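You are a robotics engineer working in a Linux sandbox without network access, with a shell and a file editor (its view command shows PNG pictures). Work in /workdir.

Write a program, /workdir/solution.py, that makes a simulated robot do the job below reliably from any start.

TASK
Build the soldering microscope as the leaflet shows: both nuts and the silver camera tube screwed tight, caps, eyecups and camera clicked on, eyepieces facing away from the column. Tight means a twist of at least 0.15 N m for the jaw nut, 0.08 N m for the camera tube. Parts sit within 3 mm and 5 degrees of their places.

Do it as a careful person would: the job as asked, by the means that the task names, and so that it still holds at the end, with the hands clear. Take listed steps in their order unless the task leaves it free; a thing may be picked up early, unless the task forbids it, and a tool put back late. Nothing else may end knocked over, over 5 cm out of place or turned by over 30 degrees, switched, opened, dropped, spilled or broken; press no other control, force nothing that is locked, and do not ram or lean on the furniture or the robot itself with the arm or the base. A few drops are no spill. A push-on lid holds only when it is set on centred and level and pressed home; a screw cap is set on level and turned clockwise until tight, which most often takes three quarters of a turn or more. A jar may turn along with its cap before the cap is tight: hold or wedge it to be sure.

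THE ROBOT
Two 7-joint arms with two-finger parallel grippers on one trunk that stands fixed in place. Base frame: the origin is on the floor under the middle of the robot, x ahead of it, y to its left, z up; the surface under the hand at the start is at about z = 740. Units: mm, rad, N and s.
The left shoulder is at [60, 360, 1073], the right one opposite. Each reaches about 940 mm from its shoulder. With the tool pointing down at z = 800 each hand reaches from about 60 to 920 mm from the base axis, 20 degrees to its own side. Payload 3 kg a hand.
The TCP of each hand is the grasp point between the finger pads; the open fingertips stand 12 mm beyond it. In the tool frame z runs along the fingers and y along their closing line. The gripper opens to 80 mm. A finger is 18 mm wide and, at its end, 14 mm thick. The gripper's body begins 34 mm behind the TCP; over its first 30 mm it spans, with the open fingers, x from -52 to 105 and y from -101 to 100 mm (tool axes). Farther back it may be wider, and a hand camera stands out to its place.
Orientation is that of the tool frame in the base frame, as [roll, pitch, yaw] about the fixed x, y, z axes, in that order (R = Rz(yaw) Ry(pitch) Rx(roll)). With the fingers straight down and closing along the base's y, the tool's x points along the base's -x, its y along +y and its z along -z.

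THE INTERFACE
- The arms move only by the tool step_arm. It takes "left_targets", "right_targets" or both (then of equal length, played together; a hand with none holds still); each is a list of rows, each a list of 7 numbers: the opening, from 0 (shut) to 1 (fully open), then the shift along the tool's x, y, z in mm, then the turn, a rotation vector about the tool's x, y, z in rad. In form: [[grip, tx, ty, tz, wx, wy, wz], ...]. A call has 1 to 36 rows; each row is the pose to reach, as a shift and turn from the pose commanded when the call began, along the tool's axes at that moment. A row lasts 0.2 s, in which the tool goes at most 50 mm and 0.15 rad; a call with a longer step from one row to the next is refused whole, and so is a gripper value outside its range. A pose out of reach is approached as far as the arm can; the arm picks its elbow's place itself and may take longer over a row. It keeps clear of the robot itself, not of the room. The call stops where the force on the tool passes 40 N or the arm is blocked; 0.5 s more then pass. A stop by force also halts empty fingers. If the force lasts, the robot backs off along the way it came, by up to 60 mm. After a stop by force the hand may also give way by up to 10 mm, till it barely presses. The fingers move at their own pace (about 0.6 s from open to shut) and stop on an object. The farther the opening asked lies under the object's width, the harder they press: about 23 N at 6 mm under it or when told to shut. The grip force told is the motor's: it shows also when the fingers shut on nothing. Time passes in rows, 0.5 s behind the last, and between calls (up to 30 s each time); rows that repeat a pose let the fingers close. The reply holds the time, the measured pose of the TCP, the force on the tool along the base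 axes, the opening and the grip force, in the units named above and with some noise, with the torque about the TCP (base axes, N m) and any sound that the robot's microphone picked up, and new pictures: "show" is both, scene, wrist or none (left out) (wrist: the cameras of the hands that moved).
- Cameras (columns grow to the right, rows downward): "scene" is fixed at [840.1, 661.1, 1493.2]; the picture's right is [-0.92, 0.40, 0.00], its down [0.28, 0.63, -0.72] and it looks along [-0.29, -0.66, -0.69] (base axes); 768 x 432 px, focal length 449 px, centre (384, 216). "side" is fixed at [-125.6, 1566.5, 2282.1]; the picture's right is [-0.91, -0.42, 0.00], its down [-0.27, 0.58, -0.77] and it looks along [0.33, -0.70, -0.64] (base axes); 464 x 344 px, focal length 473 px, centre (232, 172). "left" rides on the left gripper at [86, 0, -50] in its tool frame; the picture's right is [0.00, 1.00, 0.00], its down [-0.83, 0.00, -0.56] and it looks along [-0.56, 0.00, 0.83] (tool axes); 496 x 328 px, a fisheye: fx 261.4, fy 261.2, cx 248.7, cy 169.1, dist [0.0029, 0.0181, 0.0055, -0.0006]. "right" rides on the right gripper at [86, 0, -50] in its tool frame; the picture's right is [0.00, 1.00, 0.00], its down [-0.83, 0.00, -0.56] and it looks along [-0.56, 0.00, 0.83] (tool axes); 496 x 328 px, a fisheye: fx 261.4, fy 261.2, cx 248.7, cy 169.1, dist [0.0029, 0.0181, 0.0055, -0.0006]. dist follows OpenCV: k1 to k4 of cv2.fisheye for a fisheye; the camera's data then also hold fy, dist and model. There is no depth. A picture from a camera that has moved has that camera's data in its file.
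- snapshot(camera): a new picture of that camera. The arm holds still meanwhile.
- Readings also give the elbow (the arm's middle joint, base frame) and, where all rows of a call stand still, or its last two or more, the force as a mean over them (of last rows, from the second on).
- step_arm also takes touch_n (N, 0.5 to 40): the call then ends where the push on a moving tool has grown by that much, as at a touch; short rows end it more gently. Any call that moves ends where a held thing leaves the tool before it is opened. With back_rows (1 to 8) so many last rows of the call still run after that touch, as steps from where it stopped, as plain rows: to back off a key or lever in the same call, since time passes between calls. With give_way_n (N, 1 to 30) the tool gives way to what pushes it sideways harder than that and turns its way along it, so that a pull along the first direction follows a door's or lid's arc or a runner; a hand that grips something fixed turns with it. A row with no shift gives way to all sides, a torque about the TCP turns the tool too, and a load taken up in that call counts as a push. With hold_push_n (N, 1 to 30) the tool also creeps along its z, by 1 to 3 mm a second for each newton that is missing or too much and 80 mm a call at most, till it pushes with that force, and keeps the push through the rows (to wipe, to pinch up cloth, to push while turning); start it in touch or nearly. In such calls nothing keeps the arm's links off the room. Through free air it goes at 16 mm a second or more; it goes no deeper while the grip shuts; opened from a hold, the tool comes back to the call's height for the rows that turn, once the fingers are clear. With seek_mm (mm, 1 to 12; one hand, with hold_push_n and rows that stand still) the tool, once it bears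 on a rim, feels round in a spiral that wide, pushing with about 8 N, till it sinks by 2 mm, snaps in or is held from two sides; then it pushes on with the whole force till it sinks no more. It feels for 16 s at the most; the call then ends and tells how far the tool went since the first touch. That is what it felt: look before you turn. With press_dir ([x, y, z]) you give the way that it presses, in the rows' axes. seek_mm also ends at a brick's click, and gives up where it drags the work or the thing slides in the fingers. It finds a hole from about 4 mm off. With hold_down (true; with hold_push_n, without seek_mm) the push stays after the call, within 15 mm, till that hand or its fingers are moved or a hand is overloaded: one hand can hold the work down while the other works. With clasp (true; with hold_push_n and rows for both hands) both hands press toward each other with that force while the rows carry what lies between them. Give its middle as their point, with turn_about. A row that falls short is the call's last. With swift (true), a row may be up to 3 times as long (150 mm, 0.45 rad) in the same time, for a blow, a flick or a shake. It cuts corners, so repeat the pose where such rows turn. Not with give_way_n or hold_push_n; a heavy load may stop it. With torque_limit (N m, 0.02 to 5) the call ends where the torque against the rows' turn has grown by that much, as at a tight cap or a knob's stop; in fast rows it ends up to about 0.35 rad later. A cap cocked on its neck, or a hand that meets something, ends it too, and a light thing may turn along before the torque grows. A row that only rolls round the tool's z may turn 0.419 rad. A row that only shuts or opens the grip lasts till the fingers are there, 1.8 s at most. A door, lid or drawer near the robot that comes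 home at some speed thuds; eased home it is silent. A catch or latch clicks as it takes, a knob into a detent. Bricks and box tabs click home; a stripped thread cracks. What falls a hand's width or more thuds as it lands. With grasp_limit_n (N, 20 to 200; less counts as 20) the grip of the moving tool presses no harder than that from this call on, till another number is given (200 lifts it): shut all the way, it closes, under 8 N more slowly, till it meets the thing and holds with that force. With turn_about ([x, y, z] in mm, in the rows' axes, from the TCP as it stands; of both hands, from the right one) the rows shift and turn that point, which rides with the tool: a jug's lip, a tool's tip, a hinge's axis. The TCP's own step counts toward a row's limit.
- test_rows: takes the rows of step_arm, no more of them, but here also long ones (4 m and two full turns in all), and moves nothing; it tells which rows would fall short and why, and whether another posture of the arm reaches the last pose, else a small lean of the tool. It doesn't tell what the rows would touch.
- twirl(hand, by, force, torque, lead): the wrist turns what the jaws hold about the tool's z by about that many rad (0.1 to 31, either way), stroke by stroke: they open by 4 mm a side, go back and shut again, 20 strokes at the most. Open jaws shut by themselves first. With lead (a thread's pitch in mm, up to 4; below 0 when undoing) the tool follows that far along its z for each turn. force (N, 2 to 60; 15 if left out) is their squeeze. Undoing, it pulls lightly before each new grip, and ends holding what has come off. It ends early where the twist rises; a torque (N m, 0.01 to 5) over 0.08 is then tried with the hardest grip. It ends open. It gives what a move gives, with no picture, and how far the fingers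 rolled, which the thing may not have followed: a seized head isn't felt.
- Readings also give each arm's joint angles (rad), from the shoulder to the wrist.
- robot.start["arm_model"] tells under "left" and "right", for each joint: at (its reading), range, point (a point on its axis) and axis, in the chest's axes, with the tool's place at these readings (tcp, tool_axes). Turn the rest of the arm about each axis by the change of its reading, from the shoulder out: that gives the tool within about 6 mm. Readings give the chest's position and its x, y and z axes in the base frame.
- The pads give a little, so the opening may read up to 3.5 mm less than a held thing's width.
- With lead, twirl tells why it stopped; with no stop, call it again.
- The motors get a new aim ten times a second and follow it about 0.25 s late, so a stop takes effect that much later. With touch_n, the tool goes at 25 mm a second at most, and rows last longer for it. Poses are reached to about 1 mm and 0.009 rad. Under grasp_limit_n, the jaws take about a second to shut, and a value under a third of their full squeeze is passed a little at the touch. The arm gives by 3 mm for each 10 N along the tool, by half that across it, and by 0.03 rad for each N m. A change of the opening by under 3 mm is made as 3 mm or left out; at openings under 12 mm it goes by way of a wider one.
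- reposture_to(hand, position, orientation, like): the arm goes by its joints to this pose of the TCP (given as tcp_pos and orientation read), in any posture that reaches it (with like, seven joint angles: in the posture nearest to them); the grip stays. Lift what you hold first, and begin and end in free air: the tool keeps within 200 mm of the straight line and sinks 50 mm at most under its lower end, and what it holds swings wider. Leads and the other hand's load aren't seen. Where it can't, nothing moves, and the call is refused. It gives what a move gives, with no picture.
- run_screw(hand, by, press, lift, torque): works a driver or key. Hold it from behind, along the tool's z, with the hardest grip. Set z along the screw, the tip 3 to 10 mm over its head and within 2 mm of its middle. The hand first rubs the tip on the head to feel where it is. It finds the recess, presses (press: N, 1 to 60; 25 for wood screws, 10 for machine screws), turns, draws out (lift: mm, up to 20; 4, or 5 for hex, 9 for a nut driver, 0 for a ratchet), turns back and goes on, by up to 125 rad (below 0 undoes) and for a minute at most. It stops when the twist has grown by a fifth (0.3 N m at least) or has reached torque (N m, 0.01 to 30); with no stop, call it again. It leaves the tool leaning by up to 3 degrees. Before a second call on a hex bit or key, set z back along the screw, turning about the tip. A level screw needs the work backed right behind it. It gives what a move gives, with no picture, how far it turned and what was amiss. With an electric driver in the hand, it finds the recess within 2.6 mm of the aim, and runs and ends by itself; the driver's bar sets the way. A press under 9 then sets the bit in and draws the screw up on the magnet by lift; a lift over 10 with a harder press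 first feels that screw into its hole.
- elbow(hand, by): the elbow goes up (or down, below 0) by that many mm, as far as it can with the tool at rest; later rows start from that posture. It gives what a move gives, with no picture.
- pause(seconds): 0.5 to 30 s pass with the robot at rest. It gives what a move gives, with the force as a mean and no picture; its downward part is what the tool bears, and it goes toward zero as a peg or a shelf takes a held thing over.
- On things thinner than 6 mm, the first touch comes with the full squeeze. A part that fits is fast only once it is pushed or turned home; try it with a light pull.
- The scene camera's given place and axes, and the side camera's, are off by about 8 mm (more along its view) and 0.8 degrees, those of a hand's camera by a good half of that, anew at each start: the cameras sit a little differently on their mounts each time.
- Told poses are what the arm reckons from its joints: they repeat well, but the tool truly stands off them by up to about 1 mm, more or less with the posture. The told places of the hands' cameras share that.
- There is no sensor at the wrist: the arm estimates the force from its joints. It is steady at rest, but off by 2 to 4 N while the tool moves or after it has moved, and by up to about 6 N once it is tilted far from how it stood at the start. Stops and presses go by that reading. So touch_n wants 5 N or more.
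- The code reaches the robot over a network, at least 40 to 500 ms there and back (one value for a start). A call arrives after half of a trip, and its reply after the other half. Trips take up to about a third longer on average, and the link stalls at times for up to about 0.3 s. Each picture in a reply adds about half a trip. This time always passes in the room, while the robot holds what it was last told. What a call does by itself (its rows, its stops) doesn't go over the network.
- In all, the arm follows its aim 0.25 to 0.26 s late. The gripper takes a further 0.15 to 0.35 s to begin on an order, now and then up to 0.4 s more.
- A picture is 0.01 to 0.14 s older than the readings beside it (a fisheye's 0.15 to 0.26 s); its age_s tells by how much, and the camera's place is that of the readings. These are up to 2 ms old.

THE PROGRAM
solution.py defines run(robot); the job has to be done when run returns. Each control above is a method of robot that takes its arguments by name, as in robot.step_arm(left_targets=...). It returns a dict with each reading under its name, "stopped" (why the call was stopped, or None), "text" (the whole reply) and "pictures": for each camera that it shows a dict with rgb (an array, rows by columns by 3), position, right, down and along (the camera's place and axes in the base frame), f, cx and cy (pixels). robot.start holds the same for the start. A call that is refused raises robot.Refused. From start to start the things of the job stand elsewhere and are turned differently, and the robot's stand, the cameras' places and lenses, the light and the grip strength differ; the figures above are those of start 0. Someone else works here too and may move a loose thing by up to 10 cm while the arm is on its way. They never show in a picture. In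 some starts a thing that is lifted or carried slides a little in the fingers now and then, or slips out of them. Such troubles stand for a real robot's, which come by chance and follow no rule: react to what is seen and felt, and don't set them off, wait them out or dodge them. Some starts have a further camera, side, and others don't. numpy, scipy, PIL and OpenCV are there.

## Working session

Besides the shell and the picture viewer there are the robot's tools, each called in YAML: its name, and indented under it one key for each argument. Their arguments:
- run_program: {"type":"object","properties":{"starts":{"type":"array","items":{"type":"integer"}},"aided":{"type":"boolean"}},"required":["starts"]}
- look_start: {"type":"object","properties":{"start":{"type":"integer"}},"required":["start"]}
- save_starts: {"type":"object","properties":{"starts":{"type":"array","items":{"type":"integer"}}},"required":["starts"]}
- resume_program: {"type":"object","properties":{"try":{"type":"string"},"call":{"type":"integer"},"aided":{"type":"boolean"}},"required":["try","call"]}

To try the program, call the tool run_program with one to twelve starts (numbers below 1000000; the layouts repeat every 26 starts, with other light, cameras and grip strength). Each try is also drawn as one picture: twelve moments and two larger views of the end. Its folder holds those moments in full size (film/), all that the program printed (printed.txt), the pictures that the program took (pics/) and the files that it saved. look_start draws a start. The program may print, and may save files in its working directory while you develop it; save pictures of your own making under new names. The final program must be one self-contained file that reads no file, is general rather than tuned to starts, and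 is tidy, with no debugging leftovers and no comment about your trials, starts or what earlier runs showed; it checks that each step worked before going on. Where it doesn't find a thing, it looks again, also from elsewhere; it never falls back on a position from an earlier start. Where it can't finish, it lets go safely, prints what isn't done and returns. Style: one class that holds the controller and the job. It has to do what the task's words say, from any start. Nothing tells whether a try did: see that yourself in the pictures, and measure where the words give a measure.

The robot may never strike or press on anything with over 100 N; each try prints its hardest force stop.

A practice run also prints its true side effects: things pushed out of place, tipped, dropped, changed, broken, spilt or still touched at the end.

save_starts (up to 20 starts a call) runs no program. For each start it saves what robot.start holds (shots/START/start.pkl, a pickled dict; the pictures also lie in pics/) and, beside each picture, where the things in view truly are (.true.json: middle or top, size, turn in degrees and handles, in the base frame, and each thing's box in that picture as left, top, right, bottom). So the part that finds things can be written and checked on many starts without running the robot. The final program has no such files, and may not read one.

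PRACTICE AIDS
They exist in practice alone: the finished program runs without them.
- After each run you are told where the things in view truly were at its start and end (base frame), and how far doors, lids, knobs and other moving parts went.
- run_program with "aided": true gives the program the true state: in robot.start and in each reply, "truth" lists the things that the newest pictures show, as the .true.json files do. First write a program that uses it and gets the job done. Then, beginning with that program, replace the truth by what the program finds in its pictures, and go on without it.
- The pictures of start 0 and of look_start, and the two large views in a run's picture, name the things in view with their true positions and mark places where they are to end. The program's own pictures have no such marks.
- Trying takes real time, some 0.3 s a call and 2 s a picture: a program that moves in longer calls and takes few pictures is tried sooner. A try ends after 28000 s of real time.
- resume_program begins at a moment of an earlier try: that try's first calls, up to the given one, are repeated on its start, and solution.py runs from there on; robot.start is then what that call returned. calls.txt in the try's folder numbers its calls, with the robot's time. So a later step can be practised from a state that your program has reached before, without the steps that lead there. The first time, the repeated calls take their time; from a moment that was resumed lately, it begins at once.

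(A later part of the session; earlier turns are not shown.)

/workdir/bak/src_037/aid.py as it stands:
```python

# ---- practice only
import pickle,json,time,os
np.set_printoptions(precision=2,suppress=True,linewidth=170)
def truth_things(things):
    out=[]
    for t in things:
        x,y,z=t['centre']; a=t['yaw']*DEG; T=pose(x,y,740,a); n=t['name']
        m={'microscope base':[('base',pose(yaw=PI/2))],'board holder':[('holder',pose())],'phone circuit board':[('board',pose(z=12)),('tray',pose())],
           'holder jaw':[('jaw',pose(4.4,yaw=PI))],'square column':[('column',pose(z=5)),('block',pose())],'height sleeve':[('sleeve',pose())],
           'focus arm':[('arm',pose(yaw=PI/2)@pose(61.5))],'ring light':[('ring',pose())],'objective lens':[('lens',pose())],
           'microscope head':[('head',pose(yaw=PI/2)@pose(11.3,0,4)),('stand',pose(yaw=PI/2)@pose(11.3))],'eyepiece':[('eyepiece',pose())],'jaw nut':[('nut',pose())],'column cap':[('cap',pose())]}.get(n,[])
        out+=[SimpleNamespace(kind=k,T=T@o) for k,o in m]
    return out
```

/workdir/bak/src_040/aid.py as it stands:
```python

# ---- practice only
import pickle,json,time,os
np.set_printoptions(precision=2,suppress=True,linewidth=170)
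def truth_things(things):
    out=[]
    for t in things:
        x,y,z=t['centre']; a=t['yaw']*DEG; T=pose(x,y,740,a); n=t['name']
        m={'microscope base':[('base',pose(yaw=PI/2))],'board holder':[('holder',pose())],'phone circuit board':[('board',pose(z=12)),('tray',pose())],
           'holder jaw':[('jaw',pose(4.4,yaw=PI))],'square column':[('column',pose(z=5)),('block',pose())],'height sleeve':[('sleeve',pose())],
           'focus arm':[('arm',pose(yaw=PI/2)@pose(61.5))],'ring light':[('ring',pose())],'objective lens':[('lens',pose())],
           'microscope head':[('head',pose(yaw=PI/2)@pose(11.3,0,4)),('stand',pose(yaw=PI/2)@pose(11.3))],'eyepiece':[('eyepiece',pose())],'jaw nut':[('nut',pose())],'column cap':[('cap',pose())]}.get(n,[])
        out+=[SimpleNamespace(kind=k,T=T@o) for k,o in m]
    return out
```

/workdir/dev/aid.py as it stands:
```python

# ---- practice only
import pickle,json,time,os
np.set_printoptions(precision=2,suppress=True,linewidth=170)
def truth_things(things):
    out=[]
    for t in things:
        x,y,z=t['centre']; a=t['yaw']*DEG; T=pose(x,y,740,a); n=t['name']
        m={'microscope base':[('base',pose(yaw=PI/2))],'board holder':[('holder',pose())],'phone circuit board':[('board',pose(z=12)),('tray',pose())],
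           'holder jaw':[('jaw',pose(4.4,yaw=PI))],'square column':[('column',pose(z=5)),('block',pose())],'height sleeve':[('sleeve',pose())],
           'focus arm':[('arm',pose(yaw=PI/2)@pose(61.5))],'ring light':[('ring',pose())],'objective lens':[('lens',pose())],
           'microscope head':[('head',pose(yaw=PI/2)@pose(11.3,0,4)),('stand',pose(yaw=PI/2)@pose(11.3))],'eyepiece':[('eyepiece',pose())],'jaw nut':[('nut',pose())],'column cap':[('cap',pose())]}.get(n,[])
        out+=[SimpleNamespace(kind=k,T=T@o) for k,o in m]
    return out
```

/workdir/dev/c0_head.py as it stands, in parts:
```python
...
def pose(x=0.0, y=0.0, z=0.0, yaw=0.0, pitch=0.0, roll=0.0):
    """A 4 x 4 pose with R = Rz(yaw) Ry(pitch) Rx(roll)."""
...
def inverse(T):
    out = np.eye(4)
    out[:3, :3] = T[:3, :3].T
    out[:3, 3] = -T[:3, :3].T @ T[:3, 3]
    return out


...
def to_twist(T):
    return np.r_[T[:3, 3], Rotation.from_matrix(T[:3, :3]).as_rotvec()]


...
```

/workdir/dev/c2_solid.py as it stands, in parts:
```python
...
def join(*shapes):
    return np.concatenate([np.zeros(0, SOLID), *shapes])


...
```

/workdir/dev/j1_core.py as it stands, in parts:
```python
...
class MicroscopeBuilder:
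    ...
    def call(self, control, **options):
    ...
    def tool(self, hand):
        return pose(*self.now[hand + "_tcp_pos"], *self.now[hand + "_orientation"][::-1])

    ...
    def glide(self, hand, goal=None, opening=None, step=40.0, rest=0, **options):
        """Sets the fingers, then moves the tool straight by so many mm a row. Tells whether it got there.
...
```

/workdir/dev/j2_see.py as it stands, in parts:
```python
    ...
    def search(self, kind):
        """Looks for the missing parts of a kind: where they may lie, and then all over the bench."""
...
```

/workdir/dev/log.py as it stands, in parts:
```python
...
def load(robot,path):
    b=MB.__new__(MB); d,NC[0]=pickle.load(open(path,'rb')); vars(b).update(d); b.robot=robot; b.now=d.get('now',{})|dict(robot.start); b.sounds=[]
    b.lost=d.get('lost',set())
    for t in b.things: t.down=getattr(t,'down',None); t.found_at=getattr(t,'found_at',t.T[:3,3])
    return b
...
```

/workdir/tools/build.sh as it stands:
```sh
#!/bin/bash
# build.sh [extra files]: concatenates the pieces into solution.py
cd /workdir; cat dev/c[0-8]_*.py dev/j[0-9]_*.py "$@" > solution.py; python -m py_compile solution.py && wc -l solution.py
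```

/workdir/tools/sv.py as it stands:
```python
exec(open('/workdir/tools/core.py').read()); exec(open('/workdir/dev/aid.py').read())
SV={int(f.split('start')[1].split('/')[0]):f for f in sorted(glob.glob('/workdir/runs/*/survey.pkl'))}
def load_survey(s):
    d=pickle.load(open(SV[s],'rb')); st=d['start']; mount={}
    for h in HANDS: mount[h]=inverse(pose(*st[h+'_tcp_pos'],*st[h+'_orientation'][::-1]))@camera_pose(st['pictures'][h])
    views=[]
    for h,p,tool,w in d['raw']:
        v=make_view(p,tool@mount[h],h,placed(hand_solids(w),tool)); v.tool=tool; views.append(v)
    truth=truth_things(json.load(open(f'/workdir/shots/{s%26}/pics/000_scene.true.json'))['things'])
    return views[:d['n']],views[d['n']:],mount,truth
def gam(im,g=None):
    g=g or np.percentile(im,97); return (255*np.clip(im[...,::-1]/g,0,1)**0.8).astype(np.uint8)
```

```bash
cd /workdir && awk '/== before tube/{f=1} f' runs/042_start155/trace.txt | sed -n 91,175p | cut -c1-250; cat tools/rec.py | head -30
```

```text
  #704 step_ l [] p=[ 550.9   -2.5 1019. ] F=[ 2.1 -1.   0.7] Tz=-0.17 w=37.2 g=0.0 t=1647.0 
* stroke 2.8 True 0.07
  #705 step_ l [] p=[ 551.5   -2.6 1018.8] F=[-0.9  1.6  1. ] Tz=-0.1 w=37.2 g=0.1 t=1652.7 
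  #706 step_ l [] p=[ 551.3   -2.7 1018.9] F=[-1.4  1.6  1.7] Tz=-0.09 w=26.2 g=42.7 t=1654.4 
  #707 step_ l [] p=[ 550.6   -2.7 1018.6] F=[-0.4 -0.5 -0.8] Tz=-0.12 w=26.2 g=43.1 t=1656.7 
  #708 step_ l [] p=[ 550.8   -2.5 1018.6] F=[ 0.3 -0.8 -0.4] Tz=-0.03 w=37.2 g=0.1 t=1658.2 
* stroke 2.8 True -0.09
  #709 step_ l [] p=[ 550.7   -2.3 1018.6] F=[-1.5  1.1  1.5] Tz=-0.07 w=37.2 g=0.0 t=1663.8 
  #710 step_ l [] p=[ 550.6   -2.2 1018.5] F=[-1.   1.6  1.4] Tz=-0.12 w=26.2 g=42.8 t=1665.5 
  #711 step_ l [] p=[ 550.9   -2.4 1018.2] F=[-0.9 -2.  -0.1] Tz=-0.05 w=26.2 g=43.1 t=1667.9 
  #712 step_ l [] p=[ 551.    -2.7 1018.2] F=[-0.3 -2.  -0.3] Tz=-0.15 w=37.2 g=0.1 t=1669.6 
* stroke 2.8 True 0.1
  #713 step_ l [] p=[ 551.    -2.6 1018.1] F=[ 0.7 -1.   0.8] Tz=-0.15 w=37.2 g=0.1 t=1673.3 
  #714 step_ l [] p=[ 551.2   -2.6 1017.9] F=[ 0.5 -1.4  0.3] Tz=-0.12 w=25.9 g=42.8 t=1675.0 
  #715 step_ l [] p=[ 551.1   -2.9 1017.8] F=[-0.9 -0.3  0.3] Tz=-0.11 w=25.9 g=42.9 t=1676.3 
  #716 step_ l [] p=[ 551.    -2.6 1017.8] F=[-0.5 -0.5  0.3] Tz=-0.16 w=37.0 g=0.1 t=1677.9 
* stroke 0.5 True 0.05
  #717 step_ l [] p=[ 550.7   -2.6 1017.4] F=[-0.4 -0.1  0. ] Tz=-0.07 w=37.0 g=0.1 t=1679.6 
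  #718 step_ l [] p=[ 551.1   -2.6 1017.8] F=[-0.1  0.2  0.3] Tz=-0.1 w=25.9 g=43.2 t=1681.3 
  #719 step_ l ['torque_limit'] p=[ 551.1   -2.5 1017.8] F=[ 1.4 -0.4  0.2] Tz=-0.05 w=25.9 g=42.6 t=1684.5 
  #720 step_ l [] p=[ 551.1   -2.5 1017.8] F=[ 1.4 -0.4  0.2] Tz=-0.06 w=37.0 g=0.1 t=1686.2 
* stroke 0.4 True 0.01
  #721 step_ l [] p=[ 551.    -2.8 1017.7] F=[0.1 1.6 0.2] Tz=-0.18 w=37.0 g=0.0 t=1688.0 
  #722 step_ l [] p=[ 551.    -2.7 1017.9] F=[-0.2  1.3 -0.2] Tz=-0.18 w=25.9 g=43.0 t=1689.7 
  #723 step_ l ['torque_limit'] p=[ 551.    -2.7 1017.8] F=[ 1.8 -0.6 -0.4] Tz=-0.09 w=25.9 g=43.0 t=1692.6 stopped in row 7 (left hand): the torque grew by the amount asked; the commanded pose is now the measured one
  #724 step_ l [] p=[ 550.9   -2.7 1017.8] F=[ 1.8 -0.4 -0.5] Tz=-0.07 w=37.0 g=0.1 t=1694.3 
* stroke 0.4 False -0.02
  #725 step_ l [] p=[ 551.1   -2.6 1018.3] F=[-0.8  1.2  0.7] Tz=-0.17 w=37.0 g=0.1 t=1696.0 
  #726 step_ l [] p=[ 550.9   -2.3 1018. ] F=[-0.5  0.8  0.9] Tz=-0.05 w=25.9 g=43.0 t=1697.7 
  #727 step_ l ['torque_limit'] p=[ 551.1   -2.3 1018. ] F=[-0.3 -0.8 -0.1] Tz=-0.12 w=25.9 g=43.1 t=1700.0 
  #728 step_ l [] p=[ 551.1   -2.3 1018. ] F=[-0.3 -0.5 -0.1] Tz=-0.11 w=37.0 g=0.1 t=1701.5 
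* stroke 0.4 True -0.01
  #729 step_ l [] p=[ 550.7   -2.7 1018. ] F=[-0.4  1.  -1.2] Tz=-0.16 w=37.0 g=0.0 t=1703.3 
  #730 step_ l [] p=[ 550.4   -2.5 1017.8] F=[-0.6  0.9 -1. ] Tz=-0.17 w=25.9 g=43.4 t=1705.1 
  #731 step_ l ['torque_limit'] p=[ 550.6   -2.7 1017.8] F=[-2.8  1.2 -1.2] Tz=-0.1 w=25.9 g=42.9 t=1708.3 stopped in row 7 (left hand): the torque grew by the amount asked; the commanded pose is now the measured one
  #732 step_ l [] p=[ 550.5   -2.7 1017.8] F=[-3.2  1.2 -1.1] Tz=-0.12 w=37.0 g=0.1 t=1710.0 
* stroke 0.4 False 0.02
  #733 step_ l [] p=[ 550.4   -2.7 1017.8] F=[ 0.3 -0.8  0.1] Tz=-0.06 w=37.0 g=0.0 t=1711.4 
  #734 step_ l [] p=[ 550.5   -2.6 1017.8] F=[ 0.4 -0.8  0.2] Tz=-0.06 w=25.9 g=43.5 t=1713.1 
  #735 step_ l ['torque_limit'] p=[ 550.5   -3.3 1018.5] F=[-2.6 -0.3  0.4] Tz=-0.05 w=25.9 g=42.8 t=1716.2 
  #736 step_ l [] p=[ 550.8   -1.7 1017.1] F=[ 0.   0.1 -0.3] Tz=-0.09 w=37.0 g=0.0 t=1717.7 
* stroke 0.4 True 0.04
  #737 step_ l [] p=[ 550.9   -2.1 1017.1] F=[ 0.4 -0.7  0.2] Tz=-0.02 w=37.0 g=0.1 t=1718.7 
  #738 step_ l [] p=[ 551.3   -2.5 1017.6] F=[ 0.6 -2.1  0.9] Tz=-0.05 w=25.9 g=43.0 t=1720.4 
  #739 step_ l ['torque_limit'] p=[ 550.3   -4.3 1018.4] F=[-1.2 -2.1  0.7] Tz=-0.08 w=25.9 g=42.9 t=1723.5 
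  #740 step_ l [] p=[ 550.9   -2.8 1017.5] F=[-0.8 -0.5 -0.8] Tz=0.01 w=37.2 g=0.8 t=1725.1 
* stroke 0.4 True -0.09
  #741 step_ l [] p=[ 551.3   -2.2 1017.6] F=[-0.1  0.  -1.1] Tz=-0.16 w=37.0 g=0.2 t=1726.2 
  #742 step_ l [] p=[ 551.1   -3.  1018. ] F=[ 0.9 -1.8 -1. ] Tz=-0.02 w=26.2 g=43.0 t=1727.9 
  #743 step_ l ['torque_limit'] p=[ 550.4   -4.8 1019. ] F=[-1.9 -6.3  2. ] Tz=0.03 w=26.2 g=43.0 t=1731.0 
  #744 step_ l [] p=[ 550.5   -6.3 1019.2] F=[-0.7 -1.3 -0.4] Tz=-0.14 w=37.2 g=0.5 t=1733.5 
* stroke 0.4 True 0.17
  #745 step_ l [] p=[ 551.    -2.6 1017.9] F=[-0.1 -1.1  1.2] Tz=-0.17 w=37.2 g=0.5 t=1734.6 
  #746 step_ l [] p=[ 551.2   -3.6 1018.2] F=[ 0.4 -2.4  0.7] Tz=-0.07 w=26.6 g=43.2 t=1736.2 
  #747 step_ l ['torque_limit'] p=[ 550.5   -5.9 1019.2] F=[ 0.5 -3.3 -0.3] Tz=-0.06 w=26.4 g=43.0 t=1738.8 stopped in row 7 (left hand): the torque grew by the amount asked; the commanded pose is now the measured one
  #748 step_ l [] p=[ 550.5   -4.8 1019. ] F=[-0.4 -2.   0.3] Tz=-0.16 w=36.7 g=0.8 t=1740.2 
* stroke 0.4 False 0.1
  #749 step_ l [] p=[ 550.4   -1.3 1017.8] F=[-0.5 -2.3 -1.2] Tz=-0.01 w=36.7 g=0.4 t=1741.8 
  #750 step_ l [] p=[ 551.2   -2.4 1017.7] F=[ 0.8 -3.9 -0.6] Tz=0.03 w=26.9 g=43.0 t=1743.5 
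  #751 step_ l ['torque_limit'] p=[ 550.3   -4.7 1018.9] F=[-1.5 -6.3  1.2] Tz=0.02 w=26.6 g=43.3 t=1746.2 
  #752 step_ l [] p=[ 550.6   -5.  1019.2] F=[-0.1 -2.1  0.2] Tz=-0.18 w=36.5 g=1.4 t=1748.6 
* stroke 0.4 True 0.2
  #753 step_ l [] p=[ 550.8   -1.3 1017.4] F=[-0.3 -0.5  0.2] Tz=-0.14 w=36.5 g=0.8 t=1749.7 
  #754 step_ l [] p=[ 551.2   -1.2 1017.3] F=[1.7 0.6 0.4] Tz=-0.02 w=12.7 g=0.0 t=1751.3 stopped in row 2 (left hand): the held thing left the tool; the commanded pose is now the measured one
  #755 step_ l [] p=[ 551.5   -2.2 1017. ] F=[2.4 0.4 0. ] Tz=-0.05 w=12.5 g=0.0 t=1752.5 
* TROUBLE it has come off its stud
  #756 step_ l [] p=[ 551.1   -2.6 1018. ] F=[ 3.3 -0.7  1.1] Tz=-0.05 w=36.5 g=0.0 t=1754.4 
  #757 step_ l [] p=[ 551.    -1.9 1032.4] F=[ 1.2  0.4 -2.9] Tz=-0.26 w=36.7 g=0.5 t=1756.0 
  #758 step_ l [] p=[ 549.2   -2.6 1076.1] F=[0.6 0.  0.6] Tz=-0.11 w=36.5 g=0.2 t=1757.3 
* SEARCH ['tube'] [551.  -2.]
  #759 repos l [] p=[ 329.8  410.  1300.3] F=[ 0.7 -1.6 -1.4] Tz=-0.19 w=36.5 g=0.0 t=1760.0 
  #760 repos r [] p=[ 451.1   47.8 1039.4] F=[-1.5 -0.3  0. ] Tz=-0.03 w=63.8 g=0.0 t=1762.7 
  #761 step_ r ['show'] p=[ 450.9   47.8 1039.3] F=[-1.2 -0.5  0.3] Tz=-0.04 w=63.8 g=0.0 t=1764.2 
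  #762 repos r [] p=[ 451.    47.  1079.3] F=[-0.8 -0.3 -0.1] Tz=0.01 w=63.8 g=0.1 t=1765.7 
  #763 repos r [] p=[ 549.7   -4.1 1059.5] F=[-0.1  0.2  0.8] Tz=-0.01 w=63.8 g=0.0 t=1768.4 
  #764 step_ r ['show'] p=[ 549.5   -4.  1059.6] F=[-0.3  0.2  0.8] Tz=-0.01 w=63.8 g=0.0 t=1770.0 
  #765 repos r [] p=[ 431.   -91.5 1080.1] F=[-0.3  0.  -0.6] Tz=-0.05 w=63.8 g=0.1 t=1773.2 
  #766 repos r [] p=[430.4 -91.  988.1] F=[-1.3 -0.8  0.2] Tz=-0.1 w=63.8 g=0.0 t=1774.6 
  #767 step_ r ['show'] p=[430.3 -90.9 988.3] F=[-1.4 -0.8  0.3] Tz=-0.11 w=63.8 g=0.1 t=1776.1 
  #768 repos r [] p=[ 429.7  -91.8 1170. ] F=[-1.5 -1.2 -0.9] Tz=0.01 w=63.8 g=0.1 t=1778.2 
  #769 repos r [] p=[ 567.9  -98.5 1013. ] F=[-1.8 -1.   0.4] Tz=0.03 w=63.8 g=0.0 t=1781.0 
  #770 step_ r ['show'] p=[ 567.7  -98.5 1013.4] F=[-1.9 -1.   0.4] Tz=0.03 w=63.8 g=0.0 t=1782.5 
  cand tube 410,-85,-0:0.13/55 427,-66,-0:0.12/53 489,-123,-0:0.09/70 639,123,0d(0,0,-1):0.08/79 582,-72,20:0.01/92
* SEARCH ['tube'] [ 392. -288.]
  #771 repos r [] p=[ 384.3 -279.4  899.7] F=[-1.  -1.  -0.3] Tz=-0.05 w=63.8 g=0.0 t=1793.9 
exec(open('/workdir/tools/sv.py').read())
from PIL import Image
class Run:
    def __init__(s,n):
        s.d=sorted(glob.glob(f'/workdir/runs/{n}*'.replace('/*','')))[0]; s.R=pickle.load(open(s.d+'/rec.pkl','rb'))
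        s.files=sorted(f for f in glob.glob(s.d+'/pics/*.png'))
    def view(s,d):
        v=SimpleNamespace(**d); f=d.get('file')
        if f is None:
            if not hasattr(s,'J'): s.J=[(f,json.load(open(f[:-3]+'json'))) for f in s.files if f[-8:-4] in('left','ight')]
            fs=sorted((x for x in s.J if v.hand in x[0]),key=lambda x:np.linalg.norm(np.array(x[1]['position'])-apply(v.tool,[86,0,-50]))+100*np.linalg.norm(np.array(x[1]['right'])-v.tool[:3,1]))
            f=fs[0][0]
            if 'key' in d: f=min((x[0] for x in fs[:4]),key=lambda f:abs(cv2.GaussianBlur(np.array(Image.open(f).convert('RGB'),np.float32),(0,0),0.6)[::37,::41].sum()-d['key']))
        v.image=cv2.GaussianBlur(np.array(Image.open(f).convert('RGB'),np.float32),(0,0),0.6); v.file=f; return v
    def show(s,i,half=60,sc=3,which=None,raw=False,centre=None):
        r=s.R[i]; out=[]
        for k,d in enumerate(r['views']):
            if which is not None and k not in [w%len(r['views']) for w in which]: continue
            v=s.view(d); S=placed(r['shape'],r['T']); c=S['T'][:,:3,3].mean(0) if centre is None else apply(r['T'],centre)
            if raw: out.append(overlay(v,None,None,c,half,sc,label=f'{i} raw'))
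            out.append(overlay(v,S,r['scene'],c,half,sc,label=f"{i} {r['who']} {r['kind']} {r['support']:.2f}"))
        return out
```

```bash
cd /workdir && cat > tools/tube.py <<'EOF'
import glob,re,sys,numpy as np
for r in sorted(sum((glob.glob(f'/workdir/runs/{p}_*') for p in sys.argv[1:]),[])):
    L=open(r+'/trace.txt').read()
    if '== before tube' not in L: continue
    L=L.split('== before tube')[1].split('== before')[0].split('\n'); rows=[]; out=[]; left=None
    for l in L:
        m=re.search(r'p=\[([^\]]*)\] F=\[([^\]]*)\] Tz=(\S+)',l)
        if m: rows.append((np.array(m.group(1).split(),float),np.array(m.group(2).split(),float),float(m.group(3))))
        if l.startswith('* screw '): left=2*np.pi*float(l.split()[-1]); out.append(' '.join(l.split()[2:6])+':')
        if l.startswith('* stroke'):
            a=float(l.split()[2]); left-=a
            if left<1.4: out.append(f"{'.' if 'True' in l else 'S'}{rows[-2][1][1]-rows[-3][1][1]:.0f}/{rows[-2][0][1]-rows[-3][0][1]:.1f}")
        if l.startswith('* SCREWED'): out.append('left '+l.split()[-1])
        if l.startswith('* head error'): out.append('e'+l.split()[-1])
    print(r[-12:],' '.join(out))
EOF
python tools/tube.py 039 040 041 042
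```

```text
039_start120 right 0.0 -1.9 0.9: .1/-0.1 S-1/0.2 .2/0.0 .-1/0.5 S0/-0.1 S0/-0.3 .-3/-1.3 left -1.3 e23.7 e-0.1
039_start121 right 0.0 -1.4 1.4: .-1/0.0 .-0/0.3 .0/0.4 .-2/0.0 S0/-0.3 S-0/-0.6 .-4/-1.0 left -1.3 e31.0 e0.0
039_start123 left 0.0 -1.4 1.4: .0/0.3 .-1/-0.1 .-1/0.1 .-3/-0.4 S-0/-0.3 .-2/-1.4 S1/-2.2 S0/-1.0 .-4/-2.2 left -2.1 e54.8 e15.3 e-0.2
039_start124 right 0.0 -1.5 1.3: .-1/-0.2 .-1/0.0 .-2/0.1 .-1/0.0 S-0/-0.2 S-2/-1.1 .-4/-0.9 left -1.3 e36.9 e0.1
039_start144 left 0.0 -1.4 1.4: .-0/0.1 .-0/0.1 .0/0.1 S1/0.0 S0/-0.6 .-2/-1.7 left -0.9 e35.3 e-0.2
040_start126 right 0.0 -1.6 1.2: S0/-0.1 .1/0.2 .-0/0.2 S1/0.1 .1/-1.1 S-1/-0.5 S2/-0.7 .-3/-0.9 left -1.7 e30.0 e-0.2
040_start127 left 0.0 -1.1 1.7: .-1/-0.4 .-2/0.0 S0/0.2 S0/-0.2 .-2/-1.0 left -0.5 e18.9 e0.1
040_start128 left 0.0 -0.8 2.0: .-0/0.3 .1/0.2 .-1/0.0 S-1/0.1 S1/0.3 .1/1.6 left -0.9 e29.0 e-0.0
040_start129 left 0.0 -1.4 1.4: .1/0.0 .0/0.1 .-2/0.0 .2/-0.4 S-0/-0.8 S-2/-1.0 .-5/-2.1 left -1.3 e43.8 e4.0 e-0.1
040_start130 right 0.0 -1.4 1.4: S1/0.0 .-2/0.2 .-0/-0.1 S0/0.0 S0/-0.2 .-3/-0.9 left -0.9 e15.4 e-0.0
040_start131 left 0.0 -1.4 1.4: .0/0.1 S1/-0.5 .-3/0.0 S-0/-0.2 S-0/-0.4 .-0/-1.0 left -0.9 e20.1 e0.4
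040_start132 right 0.0 -1.4 1.4: S-0/-0.2 S-0/-0.3 .1/-0.1 left 0.3 e-0.3
040_start133 right 0.0 -1.4 1.4: S1/0.1 .-1/0.2 .1/0.0 .2/-0.1 .-3/-0.4 S-2/-1.9 S0/-0.3 .-4/-1.8 left -1.7 e44.9 e5.2 e-0.3
040_start134 left 0.0 -1.4 1.4: .1/-0.4 .0/-0.1 S0/-0.2 .-1/-0.7 S0/-0.3 S-0/-1.2 .-3/-2.8 left -1.3 e24.4 e1.1
040_start135 left 0.0 -1.3 1.5: S0/0.3 .1/0.4 S-2/0.0 .0/0.1 .-1/-0.2 S0/-0.8 S-3/-1.6 .-5/-2.3 left -1.7 e41.9 e1.5
040_start136 left 0.0 -1.1 1.7: .-2/0.0 S1/-0.5 .-0/0.2 .-1/-0.4 S0/-0.3 S0/-0.2 .-3/-0.7 left -1.3 e24.8 e-0.3
040_start151 right 0.0 -1.7 1.1: .1/-0.1 .-1/0.2 S0/0.0 S-1/-0.7 .-5/-1.9 left -0.5 e22.0 e0.0
041_start137 left 0.0 -1.4 1.4: .-1/-0.1 .-1/0.0 .1/-0.4 S-0/-0.7 S0/-0.6 .-2/-2.1 left -0.9 e33.4 e0.2
041_start138 left 0.0 -1.0 1.8: .-1/0.0 .-0/-0.3 S-2/0.2 S-0/-0.3 .-2/-1.7 left -0.5 e27.7 e-0.3
041_start139 left 0.0 -1.4 1.4: .0/-0.1 S0/-0.3 .0/-0.1 .-3/0.1 S-2/-0.5 S0/-0.2 .-4/-1.2 left -1.3 e38.0 e-0.0
041_start140 right 0.0 -1.4 1.4: .0/-0.2 .1/0.0 S-0/0.2 S-1/-0.1 .-0/-0.5 left -0.5 e12.2 e0.1
041_start142 right 0.0 -1.4 1.4: .1/0.1 S1/0.0 .-1/0.1 .-2/0.4 S-0/-0.7 S0/-0.8 .-2/-1.5 left -1.3 e29.8 e0.2
041_start143 right 0.0 -1.4 1.4: .2/-0.3 .-1/-0.3 .-1/-0.4 S-1/-1.1 S0/-0.8 .-2/-1.3 left -0.9 e23.9 e-0.1
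041_start145 left 0.0 -1.0 1.8: S2/0.2 .-1/0.2 .-1/0.2 S1/-0.3 S-2/-1.3 .-3/-1.2 left -0.9 e31.2 e0.2
041_start146 right 0.0 -1.9 0.9: .-1/0.1 S1/0.1 .-1/0.2 S2/0.0 .-4/-0.6 S0/-1.4 S-4/-1.1 .-3/-1.6 left -1.7 e32.4 e0.2
041_start147 right 0.0 -1.4 1.4: .0/0.1 .-1/0.2 S-2/0.1 S-1/0.0 .-2/-0.2 left -0.5 e20.0 e-0.0
041_start154 
041_start180 left 0.0 -0.8 2.0: .-1/0.3 .2/0.0 .-1/0.1 S-0/0.9 S-1/0.3 .2/2.1 left -0.9 e27.0 e-0.1
042_start149 left 0.0 -1.4 1.4: S-0/0.2 .0/0.1 S-2/0.1 S-0/0.1 .-2/0.0 left -0.5 e1.1
042_start150 right 0.0 -1.6 1.2: .-1/0.1 .1/-0.3 .1/0.3 S0/0.0 S-4/-0.4 .0/-1.5 left -0.9 e16.1 e0.1
042_start152 right 0.0 -1.6 1.2: S-0/-0.1 .2/0.1 .0/-0.2 S-1/0.1 S0/-0.6 .-2/-1.0 left -0.9 e26.1 e0.1
042_start153 left 0.0 -1.1 1.7: .1/0.0 S-2/0.2 S2/0.1 .0/-0.1 left -0.1 e4.2 e0.4
042_start155 left 0.0 -1.4 1.4: .-1/0.1 S-2/0.0 .-2/0.0 S0/-0.2 .0/-0.7 .0/-1.8 .-4/-1.8 S-1/-2.3 .-2/-2.3
042_start157 left 0.0 -1.0 1.8: .2/-0.6 .1/-0.5 S0/0.0 S-1/-0.6 .-1/-1.5 left -0.5 e21.2 e0.1
042_start158 right 0.0 -1.4 1.4: .-2/0.0 .0/0.3 .1/0.0 S-2/-0.3 .-2/-1.1 S1/-1.2 S2/-1.6 .-3/-2.5 left -1.7 e45.7 e5.6 e-0.4
```

```bash
cd /workdir && cat > tools/nuts.py <<'EOF'
import glob,re,sys,numpy as np
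for r in sorted(sum((glob.glob(f'/workdir/runs/{p}_*') for p in sys.argv[1:]),[])):
    L0=open(r+'/trace.txt').read(); out=[]
    for name in('first nut','second nut'):
        if f'== before {name}' not in L0: continue
        L=L0.split(f'== before {name}')[1].split('== before')[0].split('\n'); rows=[]; left=None
        for l in L:
            m=re.search(r'p=\[([^\]]*)\] F=\[([^\]]*)\] Tz=(\S+)',l)
            if m: rows.append((float(m.group(3)),re.search(r'in row (\d+)',l)))
            if l.startswith('* screw '): left=2*np.pi*float(l.split()[-1]); out.append('| '+l.split()[3]+':')
            if l.startswith('* stroke'):
                a=float(l.split()[2]); left-=a
                if left<1.4: out.append(f"{'.' if 'True' in l else 'S'+rows[-2][1].group(1)+':'}{(rows[-2][0]-rows[-3][0])*100:.0f}")
            if l.startswith('* SCREWED'): out.append('left '+l.split()[-1])
    print(r[-7:],' '.join(out))
EOF
python tools/nuts.py 041 042; grep -h "stopped in row.*torque" runs/04[12]_*/trace.txt | wc -l; head -50 dev/e3.py | cut -c1-200 | head -5; grep -ln twirl dev/*.py dev/old/* bak/*/* 2>/dev/null | head
```

```text
tart137 | 0.0: .-2 .6 .-7 .1 .5 .1 .6 S6:-3 S3:-18 .11 left -2.5 | 0.0: .-1 .0 .-9 .-1 .2 .1 .11 S5:-2 S3:8 .21 left -2.5
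tart138 | 0.0: .2 .2 .-2 .-13 .6 .-25 .-20 S2:-7 S3:18 .31 left -2.4 | 0.0: .-9 S6:0 S3:46 .-13 left -0.1
tart139 | 0.0: .-7 .-1 .-2 .-22 .4 .5 .-2 .11 S2:6 S3:-17 .1 left -2.9 | 0.0: .-5 .7 S6:17 .0 .1 .-16 .-12 S7:-1 S3:-7 .27 left -2.5
tart140 | 0.0: .5 .-19 .-16 S4:11 .5 .-5 .15 S7:-4 S5:-35 .31 left -2.5 | 0.0: .-19 .-2 .4 .8 S6:15 .13 .13 S7:-5 S4:-11 .38 left -2.5
tart141 | 0.0: .-9 S6:30 .0 .-3 .4 .13 .-4 .10 S4:-8 S5:-11 .25 left -2.9 | 0.0: .3 .-5 .-6 .-20 .6 S7:25 S6:19 .11 left -1.7
tart142 | 0.0: .5 .-5 S7:26 .-15 .-2 .0 .-6 S6:-13 S5:-22 .20 left -2.5 | 0.0: .14 .-12 .6 .3 .-17 .-2 .-2 S3:1 .10 S2:-20 S2:-3 .17 left -3.3
tart143 | 0.0: .-11 .1 .1 .12 .9 .3 .22 S4:-8 S3:-20 .35 left -2.5 | 0.0: .6 .-6 .8 .13 .-11 .7 S7:16 S4:8 .25 left -2.1
tart145 | 0.0: .12 .-11 .7 .4 .-19 .3 .-8 S4:24 S5:9 .18 left -2.5 | 0.0: .-22 .-15 .14 .-9 .3 .-15 S5:13 .-5 S5:-4 S7:-1 .43 left -2.9
tart146 | 0.0: .-2 .-18 .-13 S4:18 .-14 S4:42 .-16 .-8 .-4 S3:-17 S2:-14 .13 left -3.3 | 0.0: S3:6 S3:1 .8 left 0.3
tart147 | 0.0: .9 .-1 .-3 .7 .-13 S4:10 .-1 .9 S2:-16 S3:-7 .33 left -2.9 | 0.0: .-11 .-15 .6 .-12 S7:21 S4:28 .8 left -1.3
tart154 | 14.999999999999998: .6 .7 S5:24 .-5 .1 .-3 .9 S7:-1 S4:-19 .52 left -2.5 | 0.0: .-10 .-15 .0 .0 .3 .0 .9 S6:-5 S3:-6 .28 left -2.5
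tart180 | 14.999999999999998: .-14 .-8 .7 .9 .-5 .4 .1 S6:-7 S3:-7 .38 left -2.5 | 0.0: .-1 .-2 .-5 .2 .2 .-6 S4:7 S5:-8 .26 left -2.1
tart148 | 0.0: .-7 .-13 .1 .-6 .8 .-6 .-18 .18 S5:-10 .1 S3:-10 S3:-11 .34 left -3.7 | 0.0: .1 .-2 .-2 .-4 .-1 .16 .2 S3:-11 .5 S3:-10 S3:-7 .29 left -3.3
tart149 | 0.0: .-1 .-11 .-18 .1 S4:22 .7 .13 S6:6 .-23 S3:-6 S2:-11 .15 left -3.3 | 0.0: .-13 .-7 .-9 S4:-3 S6:18 .-4 left -0.9
tart150 | 0.0: .-15 S4:18 .1 .-14 S4:-2 .-25 S6:2 S5:25 .-7 left -2.1 | 14.999999999999998: .-13 S5:-1 S7:25 .3 left -0.1
tart152 | 0.0: .-4 .-13 .-3 .2 .1 .-4 .10 S7:-4 S7:-22 .21 left -2.5 | 0.0: .-11 .-9 .-10 .5 .-17 .-28 .11 S6:2 S3:0 .20 left -2.5
tart153 | 0.0: S4:17 .-5 .22 .-1 .6 .-8 .5 .-5 S3:-10 S2:3 .4 left -2.9 | 0.0: .-3 S5:19 .-10 .-16 S5:11 .4 .-14 .-13 S4:-3 S3:4 .30 left -2.9
tart155 | 0.0: .5 .0 .-5 .20 .-5 .-2 .9 S3:4 S3:-2 .37 left -2.5 | 0.0: .0 .-1 .9 .-18 .-2 .-11 S7:13 S3:9 .8 left -2.1
tart156 
tart157 | 0.0: .10 .7 .2 .-7 .21 .10 .-17 .6 S3:-8 S2:1 .4 left -2.7 | 0.0: .4 .7 .16 .0 .1 .0 .0 .7 S3:-6 S3:-3 .44 left -2.9
tart158 | 0.0: .-11 .-4 .-21 .1 .11 S4:20 .-5 .-3 S3:-5 S3:-9 .29 left -2.9 | 0.0: .-2 .-2 .-11 .-3 .5 S4:15 .10 .1 S6:-5 S6:-14 .35 left -2.9
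tart159 | 0.0: .10 S3:3 .-6 .-18 .-4 .-18 .-28 .6 S3:4 S7:-3 .-7 left -2.8 | 0.0: .0 .-5 .3 .-4 .16 .-15 .8 S4:7 .27 S2:-13 S2:5 .16 left -3.3
151
def run(robot):
    m=H(robot)
    T={}
    for t in robot.start['truth']: T.setdefault(t['name'],[]).append(t)
    tall=[]
```

```bash
cd /workdir && awk '/== before first nut/{f=1} /== before second nut/{f=0} f' runs/042_start158/trace.txt | grep -B1 -E "^\* (stroke|screw|SCREWED)" | grep -v "^--" | cut -c1-120 | sed -n 22,60p; awk '/== before tube/{f=1} /== before camera/{f=0} f' runs/042_start158/trace.txt | grep -B1 -E "^\* (stroke|screw|SCREWED)" | grep -v "^--" | cut -c1-120 | sed -n 1,20p; sed -n 300,303p runs/042_start158/calls.txt | cut -c1-200
```

```text
* stroke 2.8 True -0.02
  #298 step_ l [] p=[542.6 -37.4 804.7] F=[ 1.4 -0.8 -0.3] Tz=-0.29 w=34.0 g=0.0 t=713.1 
* stroke 2.8 True -0.05
  #302 step_ l [] p=[543.2 -37.8 804.4] F=[ 1.7 -0.2 -0.4] Tz=-0.26 w=33.6 g=0.0 t=724.0 
* stroke 2.8 True -0.01
  #306 step_ l [] p=[543.  -37.3 804.3] F=[1.4 0.2 0. ] Tz=-0.29 w=33.9 g=0.1 t=732.2 
* stroke 0.7 True -0.01
  #310 step_ l [] p=[542.5 -37.7 804.5] F=[0.4 0.3 1. ] Tz=-0.18 w=34.0 g=0.0 t=739.2 
* stroke 0.4 True 0.03
  #314 step_ l [] p=[542.6 -37.1 804.6] F=[ 2.2  0.1 -1.3] Tz=-0.16 w=33.6 g=0.1 t=746.6 
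* stroke 0.4 True -0.04
  #318 step_ l [] p=[542.2 -37.5 803.9] F=[ 2.   1.5 -1.8] Tz=-0.31 w=33.7 g=0.0 t=753.6 
* stroke 0.4 True -0.02
  #322 step_ l [] p=[542.5 -37.2 804. ] F=[ 1.  -0.7 -0.9] Tz=-0.24 w=34.0 g=0.1 t=760.9 
* stroke 0.4 True 0.01
  #326 step_ l [] p=[542.5 -37.2 804. ] F=[ 0.7  0.1 -0.2] Tz=-0.11 w=34.2 g=0.0 t=768.5 
* stroke 0.4 True 0.01
  #330 step_ l [] p=[542.2 -37.5 803.9] F=[ 0.9  0.2 -1.5] Tz=-0.02 w=33.7 g=0.0 t=774.5 
* stroke 0.4 False -0.01
  #334 step_ l [] p=[542.4 -37.3 804. ] F=[2.1 0.6 0.3] Tz=-0.21 w=34.2 g=0.1 t=780.9 
* stroke 0.4 True 0.03
  #338 step_ l [] p=[542.7 -37.2 803.9] F=[0.8 0.4 1.2] Tz=-0.24 w=33.7 g=0.1 t=787.1 
* stroke 0.4 True 0.08
  #342 step_ l [] p=[542.4 -37.4 803.8] F=[ 0.4  0.6 -0.5] Tz=-0.12 w=33.6 g=0.0 t=792.6 
* stroke 0.4 False -0.09
  #346 step_ l [] p=[542.7 -37.3 803.9] F=[0.5 0.7 0.4] Tz=-0.19 w=33.6 g=0.0 t=797.9 
* stroke 0.4 False -0.16
  #350 step_ l [] p=[542.6 -37.7 803.9] F=[0.4 0.6 0. ] Tz=-0.21 w=33.6 g=0.1 t=803.1 
* stroke 0.4 True 0.29
* SCREWED first nut 3 -2.9
  #717 step_ r ['touch_n'] p=[ 555.9   12.8 1020.1] F=[3.  3.2 1.5] Tz=0.12 w=36.7 g=0.1 t=1575.6 
* screw right 0.0 -1.4 1.4 3.0
  #721 step_ r [] p=[ 556.4   12.  1019.7] F=[1.  0.2 2.2] Tz=0.04 w=37.0 g=0.0 t=1582.7 
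* stroke 2.8 True 0.02
  #725 step_ r [] p=[ 556.6   12.3 1020.1] F=[1.5 1.3 0.9] Tz=0.24 w=37.0 g=0.0 t=1593.6 
* stroke 2.8 True -0.07
  #729 step_ r [] p=[ 556.5   11.9 1019. ] F=[ 1.1  0.4 -1.3] Tz=-0.19 w=37.1 g=0.1 t=1604.6 
* stroke 2.8 True -0.01
  #733 step_ r [] p=[ 556.3   11.8 1018.4] F=[0.9 0.4 0.2] Tz=0.11 w=37.2 g=0.1 t=1615.6 
* stroke 2.8 True 0.03
  #737 step_ r [] p=[ 556.4   12.1 1018.1] F=[1.7 1.3 0. ] Tz=-0.09 w=37.2 g=0.1 t=1626.6 
* stroke 2.8 True 0.06
  #741 step_ r [] p=[ 556.2   12.5 1017.9] F=[1.7 0.2 0.6] Tz=0.16 w=37.2 g=0.1 t=1637.6 
* stroke 2.8 True -0.01
  #745 step_ r [] p=[ 556.1   12.3 1017.8] F=[ 1.9 -0.2 -0.1] Tz=0.05 w=37.0 g=0.1 t=1645.9 
* stroke 0.5 True -0.01
  #749 step_ r [] p=[ 556.3   12.2 1017.5] F=[ 1.3 -1.1 -0.6] Tz=0.02 w=37.0 g=0.0 t=1653.3 
* stroke 0.4 True -0.01
  #753 step_ r [] p=[ 555.9   12.4 1017.4] F=[1.1 0.8 0.3] Tz=-0.1 w=37.0 g=0.1 t=1660.1 
* stroke 0.4 True -0.01
300 729.4 s step_arm
301 730.6 s step_arm
302 732.2 s step_arm
303 734.0 s step_arm
```

```bash
cd /workdir && python - <<'EOF'
import glob,re,numpy as np
N=[];Tb=[];free=[];freeT=[]
for r in sorted(glob.glob('runs/039_*')+glob.glob('runs/04[012]_*')):
    L=[l for l in open(r+'/trace.txt') if l.startswith(('* stroke','* SCREWED'))]; cur=[]
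    for l in L:
        w=l.split()
        if w[1]=='stroke': cur.append((float(w[2]),w[3]=='True',float(w[4])))
        else:
            (Tb if 'tube' in l else N).append((float(w[-1]),cur[-1][2],cur[-2][2],cur[-3][2])); (freeT if 'tube' in l else free).extend([(c[0],c[2]) for c in cur[:-3] if c[1]]); cur=[]
print('nuts (left,last,prev,prev2)',' '.join(f'{a}:{b}/{c}/{d}' for a,b,c,d in sorted(N)))
print('tube',' '.join(f'{a}:{b}' for a,b,c,d in sorted(Tb)))
for F in(free,freeT):
    F=np.array(F)
    for m in(F[:,0]>1,F[:,0]<1): print(m.sum(),F[m,1].mean().round(3),F[m,1].std().round(3),np.percentile(F[m,1],[1,99]))
EOF
```

```text
nuts (left,last,prev,prev2) -3.7:0.13/-0.08/-0.09 -3.3:0.02/-0.23/-0.2 -3.3:0.05/-0.12/-0.11 -3.3:0.18/-0.09/-0.19 -3.3:0.18/-0.07/-0.05 -3.3:0.24/0.01/-0.04 -3.3:0.38/-0.19/-0.15 -2.9:0.01/-0.11/-0.05 -2.9:0.1/-0.03/-0.02 -2.9:0.12/-0.11/-0.07 -2.9:0.18/0.0/-0.07 -2.9:0.19/-0.17/-0.14 -2.9:0.2/-0.09/-0.07 -2.9:0.24/-0.16/-0.02 -2.9:0.25/-0.06/0.01 -2.9:0.27/-0.12/-0.14 -2.9:0.27/-0.03/-0.02 -2.9:0.29/-0.18/0.06 -2.9:0.29/-0.16/-0.09 -2.9:0.3/-0.04/0.04 -2.9:0.3/-0.02/-0.14 -2.9:0.33/-0.08/-0.08 -2.9:0.33/-0.02/-0.12 -2.9:0.33/0.03/-0.12 -2.9:0.36/-0.21/-0.03 -2.9:0.36/-0.14/-0.06 -2.9:0.37/-0.06/-0.05 -2.9:0.46/-0.13/-0.07 -2.8:-0.05/-0.11/-0.04 -2.8:0.45/-0.23/-0.05 -2.7:0.2/-0.09/-0.09 -2.6:0.12/0.0/0.1 -2.6:0.22/-0.06/-0.04 -2.5:-0.04/-0.15/-0.02 -2.5:-0.02/-0.12/-0.1 -2.5:0.05/-0.12/-0.08 -2.5:0.05/-0.12/-0.05 -2.5:0.09/-0.13/-0.05 -2.5:0.09/-0.09/-0.05 -2.5:0.12/-0.13/-0.08 -2.5:0.12/-0.11/-0.07 -2.5:0.15/-0.09/-0.07 -2.5:0.17/-0.08/-0.06 -2.5:0.17/-0.05/-0.01 -2.5:0.18/-0.1/-0.03 -2.5:0.19/-0.07/-0.01 -2.5:0.23/-0.01/-0.05 -2.5:0.24/0.0/-0.04 -2.5:0.25/-0.06/0.1 -2.5:0.25/-0.03/-0.06 -2.5:0.27/-0.12/-0.12 -2.5:0.27/-0.08/-0.11 -2.5:0.3/-0.12/0.05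 -2.5:0.31/-0.03/0.04 -2.5:0.33/-0.12/-0.07 -2.5:0.38/-0.06/-0.08 -2.5:0.39/-0.1/-0.01 -2.5:0.4/0.02/0.0 -2.5:0.43/-0.07/-0.07 -2.5:0.44/-0.15/-0.07 -2.5:0.5/-0.09/-0.11 -2.4:0.23/-0.01/-0.01 -2.3:0.29/0.0/-0.03 -2.1:-0.04/0.0/0.01 -2.1:0.07/0.18/-0.02 -2.1:0.09/-0.05/-0.03 -2.1:0.17/0.0/0.0 -2.1:0.23/-0.12/0.12 -2.1:0.23/0.0/0.05 -2.1:0.31/-0.05/-0.03 -1.7:0.03/-0.02/0.0 -1.3:-0.07/0.08/0.08 -0.9:-0.04/-0.03/0.01 -0.1:-0.13/0.01/0.0 -0.1:-0.05/0.01/0.0 -0.1:-0.03/0.0/0.0 0.3:-0.04/-0.01/0.03 0.3:0.0/0.14/0.01
tube -2.1:0.17 -1.7:0.1 -1.7:0.15 -1.7:0.18 -1.7:0.2 -1.7:0.28 -1.3:0.06 -1.3:0.07 -1.3:0.08 -1.3:0.12 -1.3:0.14 -1.3:0.15 -1.3:0.19 -1.3:0.22 -0.9:-0.03 -0.9:0.0 -0.9:0.06 -0.9:0.06 -0.9:0.09 -0.9:0.1 -0.9:0.1 -0.9:0.12 -0.9:0.15 -0.9:0.17 -0.5:-0.07 -0.5:0.06 -0.5:0.06 -0.5:0.09 -0.5:0.1 -0.5:0.11 -0.5:0.18 -0.1:0.01 0.3:0.01
971 -0.004 0.055 [-0.15  0.15]
821 -0.0 0.051 [-0.15   0.178]
198 0.004 0.062 [-0.17    0.1809]
122 0.005 0.041 [-0.0879  0.1579]
```

```bash
cd /workdir && cat > dev/r6.py <<'EOF'

def run(robot):
    b=MB.__new__(MB); d,_=pickle.load(open('/workdir/runs/042_start158/ck_first_nut.pkl','rb')); vars(b).update(d); b.robot=robot; b.now=dict(robot.start); h='left'
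    b.aim[h]=b.tool(h); b.opening[h]=33.6; T0=b.tool(h); T0=T0@pose(yaw=-0.2)
    def nut():
        r=b.call('snapshot',camera='scene'); t=[t for t in r['truth'] if t['name']=='jaw nut']; t=min(t,key=lambda t:np.linalg.norm(np.array(t['centre'])-T0[:3,3])); return t['yaw'],t['centre'][2]
    def tz(): return b.now[h+'_ft_torque'][2]
    def yaw(): return to_twist(inverse(T0)@b.tool(h))[5]
    print('start',nut())
    for k in range(11):
        b.glide(h,T0@pose(yaw=-0.2)); b.glide(h,opening=23.6-14); out=[f'grip {tz():.2f}']
        for a in (-0.1,0,0.1,0.2):
            b.glide(h,T0@pose(yaw=a),rest=2); out.append(f'{yaw():.3f}:{tz():.2f}'+(f':{nut()[0]}' if k>3 else ''))
        b.glide(h,opening=33.6,rest=2); print(k,*out,'open',f'{yaw():.3f}:{tz():.2f}',nut(),b.sounds)
    b.glide(h,opening=23.6-14); out=[f'grip {tz():.2f}']
    for a in np.arange(0.17,-0.3,-0.03):
        b.glide(h,T0@pose(yaw=a),rest=2); out.append(f'{yaw():.3f}:{tz():.2f}:{nut()[0]}')
    b.glide(h,opening=33.6,rest=2); print('undo',*out,'open',tz(),nut())
EOF
tools/build.sh dev/aid.py dev/log.py dev/r6.py; sed -n 320,324p runs/042_start158/calls.txt
```

```text
2582 solution.py
320 764.3 s step_arm
321 766.9 s step_arm
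322 768.5 s step_arm
323 769.5 s step_arm
324 771.1 s step_arm
```

resume_program:
  try: "042_start158"
  call: 322
  aided: true

```text
start 158: the program ran to its end; ended at 928 s after 152 calls; force stops 0; side effects: none; picture: runs/043_start158/film.png
truly, at the start (base frame, mm): microscope base middle [566.0, 10.0, 775.0], turned -87.0 degrees; board holder middle [505.0, 290.0, 758.0], turned -90.0 degrees; phone circuit board middle [415.0, 191.0, 754.0], turned -102.0 degrees; holder jaw middle [426.0, 371.0, 745.0], turned 153.0 degrees; holder jaw middle [401.0, 72.0, 745.0], turned -42.0 degrees; square column middle [714.0, 185.0, 845.0], turned -108.0 degrees; height sleeve middle [623.0, 172.0, 775.0], turned -66.0 degrees; focus arm middle [635.0, 294.0, 769.0], turned -79.0 degrees; ring light middle [414.0, -467.0, 758.0], turned -29.0 degrees; objective lens middle [490.0, -212.0, 754.0], turned -29.0 degrees; microscope head middle [679.0, -202.0, 806.0], turned -67.0 degrees; eyepiece middle [411.0, -373.0, 763.0], turned 16.0 degrees; eyepiece middle [707.0, -337.0, 763.0], turned 21.0 degrees; jaw nut middle [543.0, 160.0, 747.0], turned 36.0 degrees; jaw nut middle [389.0, -145.0, 747.0], turned -179.0 degrees; column cap middle [729.0, -3.0, 748.0], turned 14.0 degrees
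truly, at the end (base frame, mm): microscope base middle [566.0, 11.0, 775.0], turned -87.0 degrees; board holder middle [541.0, 10.0, 778.0], turned -87.0 degrees; phone circuit board middle [540.0, 9.0, 780.0], turned -87.0 degrees; holder jaw middle [538.0, 53.0, 785.0], turned 93.0 degrees; holder jaw middle [543.0, -33.0, 785.0], turned -87.0 degrees; square column middle [714.0, 185.0, 845.0], turned -108.0 degrees; height sleeve middle [623.0, 172.0, 775.0], turned -66.0 degrees; focus arm middle [635.0, 294.0, 769.0], turned -79.0 degrees; ring light middle [414.0, -467.0, 758.0], turned -29.0 degrees; objective lens middle [490.0, -212.0, 754.0], turned -29.0 degrees; microscope head middle [679.0, -202.0, 806.0], turned -67.0 degrees; eyepiece middle [411.0, -373.0, 763.0], turned 16.0 degrees; eyepiece middle [707.0, -337.0, 763.0], turned 21.0 degrees; jaw nut middle [543.0, 160.0, 747.0], turned 36.0 degrees; jaw nut middle [544.0, -37.0, 797.0], turned -59.0 degrees; column cap middle [822.0, 19.0, 748.0], turned 14.0 degrees
start (-6.0, 797.0)
0 grip -0.15 -0.097:-0.10 0.003:-0.10 0.096:-0.13 0.200:0.01 open 0.200:0.00 (-27.0, 797.0) []
1 grip -0.12 -0.102:-0.10 -0.000:-0.20 0.097:-0.23 0.203:-0.27 open 0.203:-0.33 (-51.0, 797.0) []
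2 grip -0.11 -0.100:-0.15 -0.000:-0.09 0.095:-0.09 0.195:-0.02 open 0.202:-0.23 (-73.0, 797.0) []
3 grip -0.22 -0.104:-0.22 -0.002:-0.08 0.092:0.17 0.196:0.27 open 0.198:-0.04 (-80.0, 797.0) []
4 grip -0.18 -0.104:-0.02:-80.0 -0.003:-0.01:-80.0 0.097:-0.05:-80.0 0.193:0.19:-81.0 open 0.204:0.00 (-81.0, 797.0) []
5 grip -0.02 -0.105:-0.06:-81.0 -0.001:-0.07:-81.0 0.099:-0.10:-81.0 0.196:0.12:-82.0 open 0.198:-0.10 (-82.0, 797.0) []
6 grip -0.09 -0.103:-0.03:-82.0 -0.004:-0.01:-82.0 0.102:-0.15:-82.0 0.195:0.00:-82.0 open 0.200:-0.24 (-82.0, 797.0) []
7 grip -0.17 -0.105:0.03:-83.0 -0.002:-0.08:-83.0 0.101:-0.32:-83.0 0.197:-0.02:-83.0 open 0.197:-0.10 (-83.0, 797.0) []
8 grip -0.19 -0.105:-0.04:-83.0 -0.000:-0.04:-83.0 0.101:-0.18:-83.0 0.196:-0.08:-84.0 open 0.198:-0.29 (-84.0, 797.0) []
9 grip -0.10 -0.103:0.05:-84.0 -0.001:-0.20:-84.0 0.102:-0.17:-84.0 0.198:-0.27:-84.0 open 0.200:-0.33 (-84.0, 797.0) []
10 grip -0.19 -0.104:-0.04:-84.0 -0.002:-0.05:-85.0 0.101:-0.08:-85.0 0.198:-0.09:-85.0 open 0.200:-0.22 (-85.0, 797.0) []
undo grip -0.33 0.179:-0.48:-84.0 0.146:-0.37:-83.0 0.118:-0.35:-81.0 0.085:-0.38:-80.0 0.059:-0.36:-78.0 0.026:-0.48:-76.0 -0.000:-0.39:-75.0 -0.036:-0.34:-73.0 -0.065:-0.36:-71.0 -0.093:-0.43:-70.0 -0.128:-0.38:-68.0 -0.152:-0.36:-66.0 -0.187:-0.19:-64.0 -0.215:-0.33:-62.0 -0.245:-0.29:-61.0 -0.275:-0.23:-59.0 open -0.2 (-59.0, 797.0)
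```

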